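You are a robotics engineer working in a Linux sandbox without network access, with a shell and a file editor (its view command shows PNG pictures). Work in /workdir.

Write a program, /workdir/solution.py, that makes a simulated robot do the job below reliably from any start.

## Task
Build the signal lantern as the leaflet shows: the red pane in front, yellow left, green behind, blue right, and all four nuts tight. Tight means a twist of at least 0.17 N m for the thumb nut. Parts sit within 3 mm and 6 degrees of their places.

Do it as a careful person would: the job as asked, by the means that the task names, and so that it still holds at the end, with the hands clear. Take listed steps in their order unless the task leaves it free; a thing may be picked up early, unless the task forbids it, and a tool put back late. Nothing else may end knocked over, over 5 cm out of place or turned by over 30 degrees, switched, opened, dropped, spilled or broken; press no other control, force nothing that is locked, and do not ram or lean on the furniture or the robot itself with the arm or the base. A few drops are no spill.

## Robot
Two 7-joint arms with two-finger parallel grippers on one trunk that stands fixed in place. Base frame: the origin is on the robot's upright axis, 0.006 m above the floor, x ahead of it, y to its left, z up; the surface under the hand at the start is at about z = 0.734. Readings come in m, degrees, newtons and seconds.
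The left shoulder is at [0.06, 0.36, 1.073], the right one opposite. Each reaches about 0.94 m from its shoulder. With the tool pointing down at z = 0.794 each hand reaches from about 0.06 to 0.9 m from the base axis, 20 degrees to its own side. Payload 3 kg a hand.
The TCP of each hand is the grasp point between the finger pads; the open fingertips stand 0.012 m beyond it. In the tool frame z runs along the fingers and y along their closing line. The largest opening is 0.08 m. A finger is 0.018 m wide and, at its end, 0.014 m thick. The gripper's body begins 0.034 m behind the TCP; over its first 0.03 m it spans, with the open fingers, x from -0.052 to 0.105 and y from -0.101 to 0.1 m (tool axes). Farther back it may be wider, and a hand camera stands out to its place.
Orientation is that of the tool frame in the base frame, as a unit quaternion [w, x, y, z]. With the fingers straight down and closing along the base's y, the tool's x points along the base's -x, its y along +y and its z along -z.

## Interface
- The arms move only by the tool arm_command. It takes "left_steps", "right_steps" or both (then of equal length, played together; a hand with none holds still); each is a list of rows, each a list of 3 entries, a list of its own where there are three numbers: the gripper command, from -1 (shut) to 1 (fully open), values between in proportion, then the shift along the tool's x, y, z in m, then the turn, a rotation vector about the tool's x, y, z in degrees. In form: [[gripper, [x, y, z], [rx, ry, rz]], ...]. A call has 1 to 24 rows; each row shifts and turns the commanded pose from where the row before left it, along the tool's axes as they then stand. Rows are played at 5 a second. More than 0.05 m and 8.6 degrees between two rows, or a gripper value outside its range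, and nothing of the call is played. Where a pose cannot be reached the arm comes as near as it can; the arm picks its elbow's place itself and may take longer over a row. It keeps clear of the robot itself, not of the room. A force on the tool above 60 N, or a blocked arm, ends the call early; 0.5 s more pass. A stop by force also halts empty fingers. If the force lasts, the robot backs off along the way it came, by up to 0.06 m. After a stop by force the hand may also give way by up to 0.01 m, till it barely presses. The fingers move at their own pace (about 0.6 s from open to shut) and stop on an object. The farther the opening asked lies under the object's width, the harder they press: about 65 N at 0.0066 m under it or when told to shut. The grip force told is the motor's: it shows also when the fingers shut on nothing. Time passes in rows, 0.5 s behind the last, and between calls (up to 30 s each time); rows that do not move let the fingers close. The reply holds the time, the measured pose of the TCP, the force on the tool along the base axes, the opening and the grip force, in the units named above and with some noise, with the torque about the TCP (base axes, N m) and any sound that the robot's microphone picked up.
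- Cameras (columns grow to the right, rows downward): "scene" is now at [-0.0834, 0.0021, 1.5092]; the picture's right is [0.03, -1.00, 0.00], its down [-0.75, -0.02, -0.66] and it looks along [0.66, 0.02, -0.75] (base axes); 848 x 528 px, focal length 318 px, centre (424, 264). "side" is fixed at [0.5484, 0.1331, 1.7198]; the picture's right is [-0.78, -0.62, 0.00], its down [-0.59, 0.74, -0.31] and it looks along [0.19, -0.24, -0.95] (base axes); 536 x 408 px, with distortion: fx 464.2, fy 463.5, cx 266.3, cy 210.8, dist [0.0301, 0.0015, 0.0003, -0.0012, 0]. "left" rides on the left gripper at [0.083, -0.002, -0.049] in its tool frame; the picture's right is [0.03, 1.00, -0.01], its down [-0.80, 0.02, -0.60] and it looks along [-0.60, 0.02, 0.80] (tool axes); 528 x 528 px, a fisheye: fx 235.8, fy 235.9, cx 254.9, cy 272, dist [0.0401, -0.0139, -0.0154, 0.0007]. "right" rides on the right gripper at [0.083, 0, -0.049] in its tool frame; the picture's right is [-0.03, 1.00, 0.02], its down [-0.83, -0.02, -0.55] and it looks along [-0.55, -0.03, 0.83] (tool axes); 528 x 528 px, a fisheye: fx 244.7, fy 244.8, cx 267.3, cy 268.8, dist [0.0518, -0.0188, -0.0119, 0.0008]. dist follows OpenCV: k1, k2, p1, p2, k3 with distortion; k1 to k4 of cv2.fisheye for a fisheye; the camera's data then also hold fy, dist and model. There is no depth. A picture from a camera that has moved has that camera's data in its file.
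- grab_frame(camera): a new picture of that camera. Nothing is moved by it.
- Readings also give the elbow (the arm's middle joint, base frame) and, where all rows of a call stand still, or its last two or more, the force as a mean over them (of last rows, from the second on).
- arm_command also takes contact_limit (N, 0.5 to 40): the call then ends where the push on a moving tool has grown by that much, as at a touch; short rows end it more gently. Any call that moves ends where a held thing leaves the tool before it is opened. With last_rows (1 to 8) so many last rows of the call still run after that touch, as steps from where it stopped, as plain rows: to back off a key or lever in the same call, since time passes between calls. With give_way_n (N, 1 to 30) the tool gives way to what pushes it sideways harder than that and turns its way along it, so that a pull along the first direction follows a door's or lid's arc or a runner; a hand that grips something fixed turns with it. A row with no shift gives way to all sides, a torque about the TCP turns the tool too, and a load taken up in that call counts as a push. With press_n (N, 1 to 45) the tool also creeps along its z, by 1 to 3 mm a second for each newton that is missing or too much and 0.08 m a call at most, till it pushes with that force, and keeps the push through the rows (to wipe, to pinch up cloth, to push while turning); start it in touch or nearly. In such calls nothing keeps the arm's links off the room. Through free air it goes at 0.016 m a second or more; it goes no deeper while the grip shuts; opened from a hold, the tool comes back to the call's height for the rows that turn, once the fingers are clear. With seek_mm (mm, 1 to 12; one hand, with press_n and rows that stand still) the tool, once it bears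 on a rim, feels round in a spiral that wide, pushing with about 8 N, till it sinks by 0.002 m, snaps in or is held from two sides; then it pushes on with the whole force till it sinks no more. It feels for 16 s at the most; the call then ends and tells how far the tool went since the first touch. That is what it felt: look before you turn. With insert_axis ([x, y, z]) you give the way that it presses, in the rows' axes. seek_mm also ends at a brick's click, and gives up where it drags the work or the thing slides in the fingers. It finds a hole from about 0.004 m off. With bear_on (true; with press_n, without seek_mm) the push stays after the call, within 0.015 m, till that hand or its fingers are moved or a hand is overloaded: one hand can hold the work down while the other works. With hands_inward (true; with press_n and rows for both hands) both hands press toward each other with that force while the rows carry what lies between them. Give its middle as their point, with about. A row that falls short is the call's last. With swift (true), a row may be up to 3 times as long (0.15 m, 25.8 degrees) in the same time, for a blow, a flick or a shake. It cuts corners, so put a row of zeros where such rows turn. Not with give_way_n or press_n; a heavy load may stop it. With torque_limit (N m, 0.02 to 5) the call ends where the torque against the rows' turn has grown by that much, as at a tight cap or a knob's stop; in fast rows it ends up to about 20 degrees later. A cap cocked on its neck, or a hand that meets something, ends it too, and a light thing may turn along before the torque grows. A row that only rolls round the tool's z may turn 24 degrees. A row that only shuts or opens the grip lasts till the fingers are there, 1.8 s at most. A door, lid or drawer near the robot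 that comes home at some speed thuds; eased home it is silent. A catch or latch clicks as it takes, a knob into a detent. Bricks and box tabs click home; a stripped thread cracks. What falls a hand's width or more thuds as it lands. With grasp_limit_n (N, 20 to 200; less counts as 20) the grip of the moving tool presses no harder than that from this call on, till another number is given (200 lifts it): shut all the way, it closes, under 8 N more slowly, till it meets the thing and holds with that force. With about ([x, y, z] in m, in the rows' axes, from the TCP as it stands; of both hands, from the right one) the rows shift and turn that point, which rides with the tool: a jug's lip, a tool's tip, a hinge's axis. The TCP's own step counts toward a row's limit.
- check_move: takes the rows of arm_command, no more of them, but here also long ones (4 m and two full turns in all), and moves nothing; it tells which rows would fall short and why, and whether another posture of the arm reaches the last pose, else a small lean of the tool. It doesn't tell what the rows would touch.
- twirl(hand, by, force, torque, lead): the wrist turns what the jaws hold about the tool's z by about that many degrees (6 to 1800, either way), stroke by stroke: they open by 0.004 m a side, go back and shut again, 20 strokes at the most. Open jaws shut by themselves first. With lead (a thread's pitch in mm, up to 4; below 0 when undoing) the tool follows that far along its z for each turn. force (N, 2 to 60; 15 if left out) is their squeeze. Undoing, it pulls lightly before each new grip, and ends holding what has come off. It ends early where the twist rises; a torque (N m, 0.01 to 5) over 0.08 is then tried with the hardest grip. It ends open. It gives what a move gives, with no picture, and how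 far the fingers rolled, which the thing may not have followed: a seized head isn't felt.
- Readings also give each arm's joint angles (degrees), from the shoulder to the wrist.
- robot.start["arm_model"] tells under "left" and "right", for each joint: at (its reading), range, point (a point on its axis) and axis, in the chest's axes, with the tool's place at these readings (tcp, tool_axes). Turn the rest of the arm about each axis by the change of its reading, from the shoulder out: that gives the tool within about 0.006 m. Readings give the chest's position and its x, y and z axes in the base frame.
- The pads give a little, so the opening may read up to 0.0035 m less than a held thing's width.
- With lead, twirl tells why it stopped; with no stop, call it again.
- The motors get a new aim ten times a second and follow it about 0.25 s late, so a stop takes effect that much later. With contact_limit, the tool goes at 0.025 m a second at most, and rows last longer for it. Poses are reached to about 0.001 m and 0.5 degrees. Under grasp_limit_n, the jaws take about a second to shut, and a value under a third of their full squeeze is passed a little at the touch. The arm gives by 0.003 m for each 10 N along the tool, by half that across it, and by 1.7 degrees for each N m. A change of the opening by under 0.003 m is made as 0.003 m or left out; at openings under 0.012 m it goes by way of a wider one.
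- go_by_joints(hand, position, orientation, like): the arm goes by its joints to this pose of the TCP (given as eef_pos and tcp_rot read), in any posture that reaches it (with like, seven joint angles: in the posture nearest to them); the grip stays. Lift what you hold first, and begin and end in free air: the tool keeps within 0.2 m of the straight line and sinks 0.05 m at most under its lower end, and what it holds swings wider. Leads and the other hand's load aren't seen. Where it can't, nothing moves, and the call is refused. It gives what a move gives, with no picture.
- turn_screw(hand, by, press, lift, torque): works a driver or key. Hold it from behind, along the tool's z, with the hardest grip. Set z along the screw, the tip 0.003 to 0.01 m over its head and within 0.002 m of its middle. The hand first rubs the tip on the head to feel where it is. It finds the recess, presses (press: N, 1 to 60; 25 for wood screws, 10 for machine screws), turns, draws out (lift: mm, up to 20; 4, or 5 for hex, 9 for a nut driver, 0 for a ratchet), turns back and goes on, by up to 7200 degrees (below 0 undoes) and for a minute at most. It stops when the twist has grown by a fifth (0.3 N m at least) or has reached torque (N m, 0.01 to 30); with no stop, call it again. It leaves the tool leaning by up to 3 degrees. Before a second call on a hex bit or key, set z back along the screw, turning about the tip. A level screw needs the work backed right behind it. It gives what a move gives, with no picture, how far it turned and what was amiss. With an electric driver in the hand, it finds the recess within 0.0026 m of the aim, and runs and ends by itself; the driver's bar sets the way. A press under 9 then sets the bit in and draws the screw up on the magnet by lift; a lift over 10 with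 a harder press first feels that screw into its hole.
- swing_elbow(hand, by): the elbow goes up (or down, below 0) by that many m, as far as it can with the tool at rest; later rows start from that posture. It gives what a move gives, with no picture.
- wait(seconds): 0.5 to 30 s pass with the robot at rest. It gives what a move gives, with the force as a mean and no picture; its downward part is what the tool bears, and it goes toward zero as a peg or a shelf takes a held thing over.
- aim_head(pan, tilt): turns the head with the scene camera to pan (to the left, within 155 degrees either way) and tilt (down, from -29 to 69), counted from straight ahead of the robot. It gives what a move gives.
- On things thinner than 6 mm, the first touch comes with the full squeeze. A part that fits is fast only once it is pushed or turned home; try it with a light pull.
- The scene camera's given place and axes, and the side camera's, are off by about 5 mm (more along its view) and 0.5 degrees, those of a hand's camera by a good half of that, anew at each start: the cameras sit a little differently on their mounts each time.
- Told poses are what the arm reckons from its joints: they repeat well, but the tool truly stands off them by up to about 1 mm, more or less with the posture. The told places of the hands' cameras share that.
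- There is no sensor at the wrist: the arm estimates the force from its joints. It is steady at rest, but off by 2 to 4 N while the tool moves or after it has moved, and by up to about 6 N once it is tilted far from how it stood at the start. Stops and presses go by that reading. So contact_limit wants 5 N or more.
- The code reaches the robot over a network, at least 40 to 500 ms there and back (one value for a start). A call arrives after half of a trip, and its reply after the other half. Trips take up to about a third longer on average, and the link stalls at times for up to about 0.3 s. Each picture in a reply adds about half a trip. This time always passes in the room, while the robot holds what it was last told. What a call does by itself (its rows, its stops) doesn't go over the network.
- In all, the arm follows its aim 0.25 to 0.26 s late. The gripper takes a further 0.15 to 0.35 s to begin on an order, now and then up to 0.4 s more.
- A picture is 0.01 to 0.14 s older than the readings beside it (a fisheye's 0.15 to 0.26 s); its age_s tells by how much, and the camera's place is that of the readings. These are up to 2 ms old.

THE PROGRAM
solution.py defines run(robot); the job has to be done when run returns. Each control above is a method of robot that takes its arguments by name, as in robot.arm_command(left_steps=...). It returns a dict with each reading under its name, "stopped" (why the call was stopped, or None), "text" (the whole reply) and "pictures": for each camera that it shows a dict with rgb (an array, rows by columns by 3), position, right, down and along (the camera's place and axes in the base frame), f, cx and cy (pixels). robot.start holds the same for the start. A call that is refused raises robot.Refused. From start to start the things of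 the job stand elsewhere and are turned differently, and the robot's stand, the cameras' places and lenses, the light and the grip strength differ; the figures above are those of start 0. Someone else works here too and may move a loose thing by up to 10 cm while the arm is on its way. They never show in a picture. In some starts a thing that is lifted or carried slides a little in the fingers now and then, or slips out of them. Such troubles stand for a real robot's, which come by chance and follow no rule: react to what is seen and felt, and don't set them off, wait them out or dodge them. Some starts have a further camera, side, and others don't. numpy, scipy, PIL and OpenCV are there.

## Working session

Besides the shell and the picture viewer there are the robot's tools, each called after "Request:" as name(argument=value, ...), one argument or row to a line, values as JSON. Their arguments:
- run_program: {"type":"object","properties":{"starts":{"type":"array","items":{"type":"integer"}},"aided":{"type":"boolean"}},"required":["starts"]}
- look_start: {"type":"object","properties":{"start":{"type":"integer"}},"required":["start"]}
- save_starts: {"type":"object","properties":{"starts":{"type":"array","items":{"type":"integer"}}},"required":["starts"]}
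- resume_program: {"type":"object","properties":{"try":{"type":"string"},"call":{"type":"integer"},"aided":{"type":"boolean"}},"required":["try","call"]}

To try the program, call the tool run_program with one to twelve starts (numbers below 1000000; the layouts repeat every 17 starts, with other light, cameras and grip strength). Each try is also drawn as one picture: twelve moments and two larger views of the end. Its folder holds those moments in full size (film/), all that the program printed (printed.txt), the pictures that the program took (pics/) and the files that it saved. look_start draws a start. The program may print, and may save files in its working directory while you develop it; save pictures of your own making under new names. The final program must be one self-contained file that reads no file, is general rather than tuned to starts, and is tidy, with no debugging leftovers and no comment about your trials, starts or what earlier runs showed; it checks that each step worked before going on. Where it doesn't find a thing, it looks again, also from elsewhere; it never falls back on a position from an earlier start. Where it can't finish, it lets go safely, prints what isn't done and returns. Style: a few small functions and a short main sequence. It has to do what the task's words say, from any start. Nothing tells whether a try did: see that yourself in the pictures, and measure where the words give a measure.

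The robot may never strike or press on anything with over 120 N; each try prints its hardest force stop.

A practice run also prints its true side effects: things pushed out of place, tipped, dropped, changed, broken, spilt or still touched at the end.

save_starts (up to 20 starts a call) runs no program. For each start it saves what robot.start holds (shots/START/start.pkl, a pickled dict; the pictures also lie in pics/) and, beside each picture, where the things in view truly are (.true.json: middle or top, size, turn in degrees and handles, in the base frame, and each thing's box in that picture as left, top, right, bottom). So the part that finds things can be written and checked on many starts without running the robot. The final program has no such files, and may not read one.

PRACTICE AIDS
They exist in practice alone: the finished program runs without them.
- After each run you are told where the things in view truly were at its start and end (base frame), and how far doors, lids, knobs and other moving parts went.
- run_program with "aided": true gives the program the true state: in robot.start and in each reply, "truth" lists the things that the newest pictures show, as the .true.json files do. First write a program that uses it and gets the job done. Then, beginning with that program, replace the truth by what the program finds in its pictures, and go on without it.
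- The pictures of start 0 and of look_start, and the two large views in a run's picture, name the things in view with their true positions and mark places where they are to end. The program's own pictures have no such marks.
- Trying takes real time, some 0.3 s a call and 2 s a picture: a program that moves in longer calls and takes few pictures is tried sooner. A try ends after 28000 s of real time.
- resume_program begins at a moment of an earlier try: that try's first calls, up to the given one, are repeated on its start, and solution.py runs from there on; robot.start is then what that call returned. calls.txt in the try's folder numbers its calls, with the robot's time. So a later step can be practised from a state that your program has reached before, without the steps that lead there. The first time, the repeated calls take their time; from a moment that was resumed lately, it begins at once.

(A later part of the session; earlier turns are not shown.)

```bash
cd /workdir && sed -n 601,1170p solution.py
```

```text
        outline = Outline(view, thing, others)
        some = np.flatnonzero(outline.tone.any(1))
        if outline.visible < 0.3 or len(some) < 8:
            continue
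        some = some[::1 + len(some) // 70]
        pixels = view.pixels(thing.point(outline.local[some]) + shifts[:, None])
        inner, outer = (view.colours(pixels + k * outline.normal[some], view.tones) for k in (1.5, -1.5))
        change = ((inner - outer) * outline.tone[some]).sum(-1)
        total += outline.visible * np.average(np.clip(change / 0.25, -0.5, 1), axis=1, weights=outline.share[some])
        count += outline.visible
    return total / max(count, 0.6)


def refine(thing, views, others, spread, reaches=(6, 4, 2.5, 1.5, 1.5)):
    """The thing moved in the axes of its berth to where the pictures show it, and how well they bear it out."""
    berth = thing.berth()
    rest = berth.inverse() @ thing.pose

    def moved(x):
        return thing.at(berth @ Pose(turn(x[3:]), x[:3] * MM) @ rest)

    x, edges = fit(lambda x: [(view, moved(x), others) for view in views], np.maximum(spread, 0.01), reaches)
    return moved(x), agreement(edges)


def rated(thing, views, others):
    """A score from 0 to 1 for how much the pictures look like the thing, and the thing refined.

    It keeps its height and tilt, unless it has fallen and is seen to lean on something.
    """
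    kind, berth = KINDS[thing.name], thing.berth()
    free = kind.props and not thing.is_plumb()
    spread = (4, 4, 4, 5, 5, 5) if free else (4, 4, 0, kind.play / 3, 0, 5)
    starts = [thing.at(thing.pose @ Pose(turn((lean, 0, 0)))) for lean in {0, -kind.play, kind.play}]
    seen, borne_out = max((refine(start, views, others, spread) for start in starts), key=LAST)
    core = np.vstack([seen.point(kind.core + (x, 0, 0)) for x in kind.sides])
    tint = tint_share(views, core[None], kind.tint, others)[0]
    score = (contrast(views, seen, np.zeros((1, 3)), others)[0] + 2 * borne_out + tint) / 4
    if free and np.abs(seen.point(kind.shape.frame) - thing.point(kind.shape.frame))[:, 2].max() > 5 * MM:
        return score - 0.05, seen
    moved = seen.pose @ thing.pose.inverse() @ berth
    return score, thing.at(Pose(about_z(yaw_of(moved.R)), moved.p * FLAT + berth.p * UP) @ berth.inverse() @ thing.pose)


def faced(thing, views):
    """The thing turned so that its mark lies where the pictures show it, and by how much that wins."""
    points, tint = KINDS[thing.name].mark
    turned = [thing.at(thing.pose @ Pose(about_z(90 * k))) for k in range(4)]
    shares = tint_share(views, np.array([t.point(points) for t in turned]), tint)
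    return turned[np.argmax(shares)], np.diff(np.sort(shares)[[1, 3]])[0]


def search(model, views, others, area, tile=0.03):
    """The likeliest poses of the model, turned about z and shifted into the area, best first."""
    kind = KINDS[model.name]
    spots, core, yaws = grid(*area, 2.5 * MM, 0), model.point(kind.core), range(0, kind.repeat or 1, 5)
    if not model.is_plumb():
        ring = circle(max(4, *kind.sides) * MM, 0, 6)[:, [0, 2, 1]]
        core, yaws = model.middle() + ring @ model.pose.R.T, range(0, 360, 8)
    hits = sum(view.tinted(spots + point, kind.tint).astype(int) for view in views for point in core[::2])
    spots = spots[hits >= 2]
    if not len(spots):
        return []
    shares = np.concatenate([tint_share(views, some[:, None] + core, kind.tint, others)
                             for some in np.array_split(spots, 1 + len(spots) // 20000)])
    spots = spots[shares >= max(0.3, 0.6 * shares.max())]
    tiles = np.floor(spots[:, :2] / tile) @ (1000, 1)
    found = []
    for number in np.unique(tiles):
        some = spots[tiles == number]
        middle = some.mean(0)
        near = nearest(views, middle)
        things = [model.at(Pose(about_z(yaw), middle) @ model.pose) for yaw in yaws]
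        scores = np.array([contrast(near, thing, some - middle, others) for thing in things])
        which, where = np.unravel_index(np.argmax(scores), scores.shape)
        found.append((scores.max(), things[which].at(things[which].pose.moved(some[where] - middle)), near))
    return sorted(found, key=lambda entry: -entry[0])


# ---------------------------------------------------------------- the hands

STILL = [0.0, 0.0, 0.0]
CRUISE = 245  # a height of the TCP, in model mm, at which a carried part clears everything


@functools.lru_cache
def gripper_shape(opening, camera=None):
    """The gripper in mm in the tool's frame; with the camera's place also the camera and the wrist."""
    shape = Shape().box(0, 0, 21, 103, -100, -33)
    for side in (-1, 1):
        shape.box(0, side * (opening / 2 + 7), 9.5, 7.5, -9, 12)
        shape.box(0, side * (opening / 2 + 14), 10.5, 7, -20, -5)
        shape.box(0, side * (opening / 2 + 19), 11, 8, -35, -18)
    if camera is not None:
        shape.box(camera[0] + 6, camera[1], 21, 17, camera[2] - 32, camera[2] + 8)
        shape.box(50, 0, 30, 12, -100, -65).box(-36, 0, 16, 22, -90, -42)
        shape.drum(0, 0, 34, -106, -70).drum(0, 0, 60, -170, -106).drum(0, 0, 100, -250, -170)
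    return shape


class Hand:
    """One arm with its gripper and camera. held is the part in it, posed in the tool's frame."""

    def __init__(self, robot, side):
        self.robot, self.side = robot, side
        self.sign = 1 if side == "left" else -1
        self.shoulder = np.add(robot.start["chest position"], robot.start["arm_model"][side]["point"][0])
        self.read(robot.start)
        self.aim, self.width = self.pose, 0.08
        self.camera_error, self.held = Pose(), None
        self.blocked = []  # poses that the tool could not be lowered to
        self.camera = self.pose.inner(robot.start["pictures"][side]["position"])

    def read(self, reply, rested=False):
        w, x, y, z = reply[self.side + "_tcp_rot"]
        self.pose = Pose(Rotation.from_quat([x, y, z, w]).as_matrix(), reply[self.side + "_eef_pos"])
        self.twist = reply[self.side + "_ft_torque"][2]
        self.opening, self.joints = reply[self.side + "_opening"], reply[self.side + "_joint angles"]
        self.stopped = "out of reach" if "out of reach" in reply.get("text", "") else reply.get("stopped")
        self.rested = rested

    def look(self):
        if not self.rested:
            self.read(self.robot.wait(seconds=0.5), rested=True)
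        view = View(self.robot.grab_frame(camera=self.side)["pictures"][self.side])
        view.screens.append(Thing("hand", gripper_shape(self.opening / MM), self.pose))
        return view.corrected(self.camera_error)

    def body(self, pose, opening):
        return Thing("hand", gripper_shape(opening / MM, tuple(self.camera / MM)), pose)

    def load(self):
        """The held part where it now is."""
        return self.held.at(self.pose @ self.held.pose)

    def bearing(self, point):
        return np.degrees(np.arctan2(*(point - self.shoulder)[1::-1]))

    def heading(self, pose):
        """The tool's yaw, counted so that it lies nearest to the middle of the last joint's range."""
        middle, R = self.bearing(pose.p) - self.sign * 45, pose.R
        offset = wrap(np.degrees(np.arctan2(-R[0, 1] - R[1, 0], R[1, 1] - R[0, 0])) - middle)
        return middle + offset, offset

    def wrist(self, pose):
        """Points along the wrist joint, which lies off the tool's axis, toward the shoulder; its middle first."""
        along = pose.R[:, 2]
        axis = unit(np.cross(along, unit((pose.p - 0.207 * along - self.shoulder) * FLAT) + 0.1 * UP))
        return pose.p - 0.207 * along + 0.088 * np.cross(along, axis) + np.outer((0, -0.06, 0.06), axis)

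    def spare(self, pose):
        """How much farther the arm could stretch at that pose."""
        wrist = pose.p - 0.207 * pose.R[:, 2] - self.shoulder
        along = wrist @ pose.R[:, 2]
        return 0.719 - np.hypot(norm(wrist - along * pose.R[:, 2]) - 0.088, along)

    def reaches(self, pose, spare=0.005):
        return self.spare(pose) > spare and abs(self.heading(pose)[1]) < 140

    def within_reach(self, pose, spare=0.005):
        """The pose, drawn toward the shoulder as far as needed."""
        while self.spare(pose) < spare:
            pose = pose.moved(0.002 * unit((self.shoulder - pose.p) * (1, 1, 0.05)))
        return pose

    def rows_to(self, target, speed, pace=8.4):
        """Rows along a straight line, turning the way round that the last joint allows."""
        start = self.aim
        yaw = self.heading(target)[0] - self.heading(start)[0]
        rest = turn_of((about_z(yaw) @ start.R).T @ target.R)
        count = int(max(norm(target.p - start.p) / (speed / 5), (abs(yaw) + norm(rest)) / pace)) + 1
        spare = min(self.spare(start), self.spare(target), 0.02) - 0.5 * MM
        rows = []
        for part in np.arange(1, count + 1) / count:
            pose = Pose(about_z(yaw * part) @ start.R @ turn(rest * part), start.p + part * (target.p - start.p))
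            pose = self.within_reach(pose, spare)
            step = self.aim.inverse() @ pose
            rows.append([self.width / 0.04 - 1, step.p.tolist(), turn_of(step.R).tolist()])
            self.aim = pose
        return rows

    def gets_to(self, pose):
        """Asks the robot whether the arm can come down to a pose in which the tool leans far."""
        if pose.R[2, 2] < -0.87:
            return True
        trial, behind = copy.copy(self), pose @ Pose(None, -0.06 * UP)
        rows = [row for stop in (self.within_reach(behind.raised(0.15)), behind, pose)
                for row in trial.rows_to(stop, 0.5, 22)]
        return "fall short" not in self.robot.check_move(**{self.side + "_steps": rows})["text"]

    def rolls(self, degrees, step):
        """Rows that only turn the tool about its z."""
        count = int(abs(degrees) / step - 1e-6) + 1
        self.aim = self.aim @ Pose(about_z(degrees))
        return [[self.width / 0.04 - 1, STILL, [0.0, 0.0, float(degrees / count)]]] * count

    def play(self, rows, **options):
        """Plays the rows and tells whether all of them ran."""
        for first in range(0, len(rows), 24):
            self.read(self.robot.arm_command(**{self.side + "_steps": rows[first:first + 24]}, **options))
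            if self.stopped:
                self.aim = self.pose
                return False
        return True

    def pause(self, count=2):
        return [[self.width / 0.04 - 1, STILL, STILL]] * count

    def go(self, *targets, speed=0.22):
        """Moves through free air."""
        if norm(self.aim.p - self.pose.p) > 2 * MM or norm(turn_of(self.aim.R.T @ self.pose.R)) > 1:
            self.aim = self.pose
        rows = [row for target in targets for row in self.rows_to(target, speed)]
        if not self.play(rows + self.pause(1)):
            raise Trouble(f"the {self.side} hand was stopped: {self.stopped}")

    def feel(self, target, speed, limit=7):
        """Moves until the push grows by limit; tells whether it got all the way."""
        return self.play(self.rows_to(target, speed), contact_limit=limit)

    def unwind(self):
        """Comes to the same pose again with the elbow on top; it creeps round till the forearm meets the work."""
        like = [-self.sign * self.bearing(self.wrist(self.aim)[0]), 0, 0, self.joints[3], 0, self.joints[5],
                self.sign * self.heading(self.aim)[1] - 45]
        quaternion = np.roll(Rotation.from_matrix(self.aim.R).as_quat(), 1)
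        with contextlib.suppress(self.robot.Refused):
            self.read(self.robot.go_by_joints(hand=self.side, position=self.aim.p.tolist(),
                                              orientation=quaternion.tolist(), like=list(map(float, like))))

    def travel(self, target, height):
        """Up to the height, across, and down to the target."""
        ends = [self.within_reach(pose.raised(max(height - pose.p[2], 0))) for pose in (self.aim, target)]
        if self.held:
            return self.go(*ends, target, speed=0.13)
        self.go(*ends)
        if abs(self.joints[2]) > 25 and tilt_of(target.R) > 150:
            self.unwind()
        self.go(target)

    def settle(self, target, within=0.25 * MM):
        """Comes to rest close to the target; the joints stick, so each correction takes a new run-up."""
        aim = target
        for _ in range(7):
            self.go(aim.moved((-2.5 * MM, self.sign * 2.5 * MM, 3 * MM)), aim)
            miss, skew = target.p - self.pose.p, turn_of(target.R @ self.pose.R.T)
            if norm(miss[:2]) < within and abs(miss[2]) < 0.8 * MM and norm(skew) < 0.3:
                break
            aim = aim.moved(0.8 * miss, 0.7 * skew)

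    def jaws(self, width, **options):
        self.width = float(np.clip(width, 0, 0.08))
        self.play(self.pause(2), **options)


# ---------------------------------------------------------------- the bench

class Bench:
    """The two hands and what is known of the things on the table."""

    def __init__(self, robot):
        self.hands = [Hand(robot, "left"), Hand(robot, "right")]
        self.level, self.size = 0.74, MM  # first guesses; calibrate measures both
        self.base = self.rim = None
        self.loose, self.fixed = [], []
        self.fitted, self.tight = [], []  # parts posed in the base's frame, and the tight nuts among them
        self.checked = 0  # how many of them have been seen in their places

    def lantern(self):
        if self.base is None:
            return []
        return [self.base] + [part.at(self.base.pose @ part.pose) for part in self.fitted]

    def things(self, but=None):
        return [thing for thing in self.lantern() + self.loose + self.fixed if thing is not but]

    def model(self, name, tilt=0, floor=None):
        """Such a thing, turned about its x and resting at the height floor, or else at its usual one."""
        floor = floor or self.level + KINDS[name].floor * self.size
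        thing = Thing(name, KINDS[name].shape, Pose(turn((tilt, 0, 0))), self.size)
        return thing.at(thing.pose.moved((floor - thing.bottom()) * UP - thing.middle() * FLAT))

    def free_places(self, name):
        """The places on the base that still lack such a part."""
        places = [Pose(about_z(yaw), np.array(place) * self.size) for *place, yaw in KINDS[name].places]
        taken = [part.pose.p for part in self.fitted if part.name == name]
        return [place for place in places if all(norm(place.p - p) > 0.02 for p in taken)]

    def goals(self, name):
        return [self.base.pose @ place for place in self.free_places(name)]

    def slack_nuts(self):
        return [part for part in self.fitted if part.name == "nut" and part not in self.tight]

    def missing(self, name):
        """How many of those things should lie about but are not known."""
        known = [thing.name for thing in self.loose + [hand.held for hand in self.hands if hand.held]]
        return (len(self.free_places(name)) if KINDS[name].places else 1) - known.count(name)

    def replace(self, old, *new):
        self.loose = [*new, *(thing for thing in self.loose if thing is not old)]

    def inside(self, points):
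        """How far each point lies within the table's rim."""
        return -(points[..., :2] @ self.rim.equations[:, :2].T + self.rim.equations[:, 2]).max(-1)

    def other(self, hand):
        return self.hands[hand is self.hands[0]]

    def stand_by(self, hand, busy=()):
        """Takes an idle hand to where it watches the lantern, or farther off if a busy place is near."""
        pose = Pose(pointing_down(-hand.sign * 45), (0.45, hand.sign * 0.62, self.level + 0.3))
        if self.base and not hand.held and all(hand.sign * (p[1] - self.base.pose.p[1]) < 0.085 for p in busy):
            pose = Pose(pointing_down(-hand.sign * 80, 35), self.base.pose.p + (-0.05, hand.sign * 0.27, 0.24))
        if norm(hand.pose.p - pose.p) > 0.02 or norm(turn_of(hand.pose.R.T @ pose.R)) > 5:
            hand.travel(pose, self.level + CRUISE * self.size)

    def bring(self, hand, pose):
        """Takes one hand to the pose, with the other out of the way."""
        self.stand_by(self.other(hand), (hand.pose.p, pose.p))
        hand.travel(hand.within_reach(pose), self.level + CRUISE * self.size)

    def look(self, hand):
        view, other = hand.look(), self.other(hand)
        view.screens.append(other.body(other.pose, other.opening))
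        view.balance(self.level)
        return view

    def look_at(self, hand, point, yaw, pitch, slant, height):
        """A picture of the point, seen at slant degrees from the vertical, with the TCP at the height."""
        axes = pointing_down(yaw, pitch)
        camera = axes @ hand.camera
        back = (self.level + height + camera[2] - point[2]) * np.tan(np.radians(slant))
        place = point - about_z(yaw)[:, 0] * back - camera
        self.bring(hand, hand.within_reach(Pose(axes, (*place[:2], self.level + height)), 0.02))
        return self.look(hand)

    def overview(self, hand, attempt=0):
        """Pictures of that hand's half of the table; each attempt takes them from elsewhere."""
        shift, yaw = ((0, 0), (0.13, 40), (-0.1, -25))[attempt % 3]
        return [self.look_at(hand, np.array([x + shift, hand.sign * y, self.level]), -hand.sign * yaw, -12, 0, 0.3)
                for x, y in ((0.61, 0.12), (0.56, 0.31))]

    def find(self, guesses, views, count, others, tile=0.03, least=0.6):
        """Up to count things which the pictures show besides the others; guesses are pairs of model and area."""
        kind, found = KINDS[guesses[0][0].name], []
        ratings = [rated(thing, shown, others) for model, area in guesses
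                   for _, thing, shown in search(model, views, others, area, tile)[:4 + 3 * count]]
        for score, thing in sorted(ratings, key=FIRST, reverse=True):
            core = thing.point(kind.core.mean(0))[None]
            if all(other.distance(core)[0] > 6 * MM * thing.is_plumb() for other in others + found):
                if score > least:
                    found.append(faced(thing, views)[0] if kind.mark else thing)
        return found[:count]

    def find_base(self, views):
        """Each picture is fitted alone, as the table's height and the kit's size are not yet known."""
        fits = [refine(thing, [view], (), (6, 6, 12, 0, 0, 5))
                for view in views for _, thing, _ in search(self.model("base"), [view], (), AREA)[:5]]
        base, score = max(fits, key=LAST, default=(None, 0))
        if score < 0.65:
            raise Trouble("the base is not to be seen")
        return base

    def calibrate(self, first, views):
        """Measures the cameras' seats, the table's height and the kit's size on the base."""
        def unpack(x):
            base = Thing("base", first.shape, first.pose.moved(x[:3] * MM, x[3] * UP), first.size * (1 + x[4]))
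            return base, {hand: Pose(turn(x[k + 3:k + 6]), x[k:k + 3] * MM) for hand, k in zip(self.hands, (5, 11))}

        def sightings(x):
            base, errors = unpack(x)
            return [(view.corrected(errors[hand]), base, ()) for hand in self.hands for view in views[hand]]

        base, x = first, None
        for hand in (None, *self.hands[::-1]):
            for yaw, pitch, slant in ((-30, 12, 40), (45, -22, 12), (90, 12, 40), (150, -5, 28)) if hand else ():
                views[hand].append(self.look_at(hand, base.point(50 * UP), -hand.sign * yaw, pitch, slant, 0.18))
            x, edges = fit(sightings, [8, 8, 15, 5, 0.05] + [2, 2, 3, 0.3, 0.3, 0.3] * 2, (10, 7, 5, 3, 2, 1.5, 1.5), x)
            base, errors = unpack(x)
            self.level, self.size = base.pose.p[2], base.size
        base, lead = faced(base, [view for view, _, _ in sightings(x)])
        if agreement(edges) < 0.68 or lead < 0.2:
            raise Trouble("the pictures of the base do not agree")
        self.base = base
        for hand, error in errors.items():
            hand.camera_error = error

    def note_parts(self, views, floors=()):
        """Searches for the missing things: as they are laid out, and as they may lie on the floors after a fall."""
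        for name, kind in KINDS.items():
            for tilts, least in [(kind.falls, 0.82)] * bool(floors) + [(kind.falls + kind.props, 0.6)]:
                if name != "base" and self.missing(name) > 0:
                    guesses = [(self.model(name), AREA)]
                    guesses += [(self.model(name, tilt, floor), area) for tilt in tilts for floor, area in floors]
                    self.loose += self.find(guesses, views, self.missing(name), self.things(), least=least)

    def floors(self):
        """The height and area of each top on which a fallen part can lie."""
        tops = [thing.point(z * UP) for thing in self.lantern() + self.loose for z in KINDS[thing.name].tops]
        table = np.array([self.rim.min_bound, self.rim.max_bound])
        return [(self.level, table), *((top[2], around(top, 0.11)) for top in tops if top[2] > self.level + 0.01)]

    def survey(self, attempt):
        wide = {hand: self.overview(hand, attempt) for hand in self.hands}
        self.calibrate(self.find_base([views[0] for views in wide.values()]), {hand: wide[hand][:1] for hand in wide})
        views = [view.corrected(hand.camera_error) for hand in wide for view in wide[hand]]
        self.fixed, self.rim = [find_leaflet(views, self.level)], ConvexHull(find_table(views, self.level))
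        self.note_parts(views)


# ---------------------------------------------------------------- choosing a grip

EASY = 7  # the effort up to which a move is made without looking for a detour


@dataclasses.dataclass
class Plan:
    """A way to take a part: stance is its pose in the grip against its pose at rest, grip the tool's against that."""

    effort: float = np.inf
    part: Thing = None
    goals: list = ()
    hand: Hand = None
    stance: Pose = None
    grip: Pose = None

    def __lt__(self, other):
        return self.effort < other.effort


def twins(pose, step):
    """The pose turned about its z in steps; a step of 0 stands for any turn."""
    return [pose @ Pose(about_z(yaw)) for yaw in range(0, 360, step or 15)]


def likest(poses, pose):
    return min(poses, key=lambda other: norm(turn_of(other.R.T @ pose.R)))


def open_width(part, room):
    return KINDS[part.name].width * part.size + 2 * room


def clear_width(part):
    """The opening with which the fingers come down beside a part, and leave it again."""
    return open_width(part, (8 + 2.5 * KINDS[part.name].play * part.is_plumb()) * MM)


def grips(part, slant):
    """(cost, lean of the part, tool pose in the part's frame) for the ways to hold it, the plainest first."""
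    kind = KINDS[part.name]
    yaws = range(0, kind.same, kind.repeat) if kind.same else (0,)
    leans = range(-kind.play, kind.play + 1, 3) if part.is_plumb() else (0,)
    options = itertools.product(yaws, range(-slant, slant + 1, 8), leans, kind.sides)
    return sorted([(abs(pitch) / 10 + abs(lean) / 2 + abs(x) / 12, Pose(turn((lean, 0, 0))),
                    Pose(pointing_down(yaw, pitch), np.array([x, 0, kind.hold + abs(pitch) / 20]) * part.size))
                   for yaw, pitch, lean, x in options], key=FIRST)


def turning_grips(part):
    """The same for a fallen part: from all round, and with as much lean as it rocks back from when set down."""
    kind, middle = KINDS[part.name], part.local(part.middle())[2]
    options = []
    for lean, pitch in itertools.product(sorted({0, -kind.rock, kind.rock}, key=abs), range(-176, 177, 8)):
        pivot = Pose(None, (middle + (kind.hold - 7 - middle) * np.sign(116 - abs(pitch))) * part.size * UP)
        options.append((abs(lean) / 9, pivot @ Pose(turn((0, lean, 0))) @ pivot.inverse(),
                        pivot @ Pose(pointing_down(0, pitch)) @ Pose(None, -9 * MM * UP)))
    return options


def strain(hand, tool, rise):
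    """How awkward that pose of the tool is for the arm; infinite if it cannot get there from rise above."""
    if abs(tool.R[2, 0]) > 0.84 or not hand.reaches(tool) or not hand.reaches(tool.raised(rise)):
        return np.inf
    slope = 8 * (1 + tool.R[2, 2]) ** 2 + 4 * abs(tool.R[2, 1] * tool.R[2, 2])
    failures = sum(norm(pose.p - tool.p) < 0.02 and norm(turn_of(pose.R.T @ tool.R)) < 30 for pose in hand.blocked)
    return slope + 2 * failures + (hand.heading(tool)[1] / 120) ** 2 + max(0, 0.03 - hand.spare(tool)) / 0.015


def crowding(bench, hand, pose, opening, others):
    """How close the gripper and the wrist come to the other things; infinite if they are blocked."""
    body, wrist = hand.body(pose, opening), hand.wrist(pose)
    points = body.point(body.shape.frame)
    if np.any(bench.inside(points[points[:, 2] < bench.level + 0.7 * MM]) > -0.01):
        return np.inf
    gap = body.gap([thing for thing in others if thing.distance(pose.p[None])[0] < 0.17])
    gap = min(gap, *(thing.distance(wrist).min() - 0.055 for thing in others))
    return max(0, 0.012 - gap) / 0.003 if gap > 2 * MM else np.inf


def easiest(bench, hand, part, grip, poses, rise):
    """(effort, pose) for that pose of the part, or twin of it, in which it is held most easily by the grip."""
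    options = [(strain(hand, twin @ grip, rise), twin) for pose in poses for twin in twins(pose, KINDS[part.name].same)]
    opening, others = clear_width(part), bench.things(but=part)
    best = (np.inf, None)
    for cost, pose in sorted(options, key=FIRST):
        if cost < best[0]:
            cost += max(crowding(bench, hand, (pose @ grip).raised(z), opening, others) for z in (0, 0.045))
        if cost < best[0] and hand.gets_to(pose @ grip):
            best = (cost, pose)
    return best


def easiest_goal(bench, hand, part, grip, goals):
    return easiest(bench, hand, part, grip, goals, (KINDS[part.name].entry + 25) * part.size)


def plan_grip(bench, part, goals, options):
    """The easiest way to take the part to one of the goals by one of the grips."""
    ends = [part.pose] if part.stands() or KINDS[part.name].ends else [part.pose, part.flipped().pose]
    best = Plan()
    for (cost, lean, grip), hand in itertools.product(options, bench.hands):
        if cost < best.effort - 0.3:
            taking, twin = easiest(bench, hand, part, lean @ grip, ends, 0.03)
            if cost + taking < best.effort - 0.3:
                effort = cost + taking + easiest_goal(bench, hand, part, grip, goals)[0]
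                best = min(best, Plan(effort, part, goals, hand, part.pose.inverse() @ twin @ lean, grip))
    return best


def free_spots(bench, part, tilt=0, reserved=()):
    """For each hand a pose of the part, turned about its x, on a roomy spot of the table."""
    spots = grid((0.42, -0.46), (0.7, 0.47), 0.02, bench.level + 5 * MM).reshape(-1, 3)
    gaps = [bench.inside(spots), *(thing.distance(spots) for thing in [*bench.things(but=part), *reserved])]
    room, rest = np.min(gaps, axis=0).clip(max=0.14), bench.model(part.name, tilt, bench.level).pose
    best = {hand: spots[np.argmax(room - 0.1 * norm(spots[:, :2] - (0.55, 0.2 * hand.sign)))] for hand in bench.hands}
    return [Pose(about_z(90 - 135 * hand.sign), spot * FLAT) @ rest for hand, spot in best.items()]


def plan_righting(bench, part):
    return plan_grip(bench, part, free_spots(bench, part), turning_grips(part))


def righting_spots(bench, part):
    """Poses of the part on its side, on the free spots, from which it can be stood up with ease."""
    def effort(pose):
        future, laid = copy.copy(bench), part.at(pose)
        future.replace(part, laid)
        return plan_righting(future, laid).effort

    poses = [spot.moved(degrees=yaw * UP) for spot in free_spots(bench, part, 90) for yaw in range(0, 360, 60)]
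    return [pose for pose in poses if effort(pose) < EASY - 1]


def plan_move(bench, part):
    """The next move of a loose part: into the lantern if a grip suits that, or else to a free spot."""
    if part.stands() or part.name in PANES:
        plan = plan_grip(bench, part, bench.goals(part.name), grips(part, KINDS[part.name].slant))
    else:
        plan = plan_righting(bench, part)
    if plan.effort < EASY or part.name in PANES:
        return plan
    goals = free_spots(bench, part) if part.stands() else righting_spots(bench, part)
    if not goals or plan.hand and any(norm((goal.p - part.pose.p) * FLAT) < 0.03 for goal in goals):
        return plan
    detour = plan_grip(bench, part, goals, grips(part, 48) if part.stands() else turning_grips(part))
    return min(plan, dataclasses.replace(detour, effort=detour.effort + 3))


def building_site(bench):
    """Where to slide the base so that both hands can work on it, and the light parts that lie in the way."""
    base, others = bench.base, bench.things(but=bench.base)
    spots = np.concatenate([[base.pose.p], grid((0.46, -0.2), (0.72, 0.21), 0.01, bench.level).reshape(-1, 3)])
    plate = base.point(grid((-PLATE, -PLATE), (PLATE + 1, PLATE + 1), PLATE / 3, 2).reshape(-1, 3))
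    track = np.linspace(0, spots - spots[0], 9)[1:, :, None] + plate
    gaps = np.array([thing.distance(track.reshape(-1, 3)).reshape(track.shape[:3]).min(-1) for thing in others])
    way = norm(spots - spots[0])
    light = np.array([thing.name in ("roof", "candle", "nut") for thing in others])
    blocking = ((gaps.min(1) < 0.01) | light[:, None] & (gaps[:, -1] < 0.028)) & (way > 0)
    room = np.where(blocking, 1, gaps[:, -1]).min(0)
```

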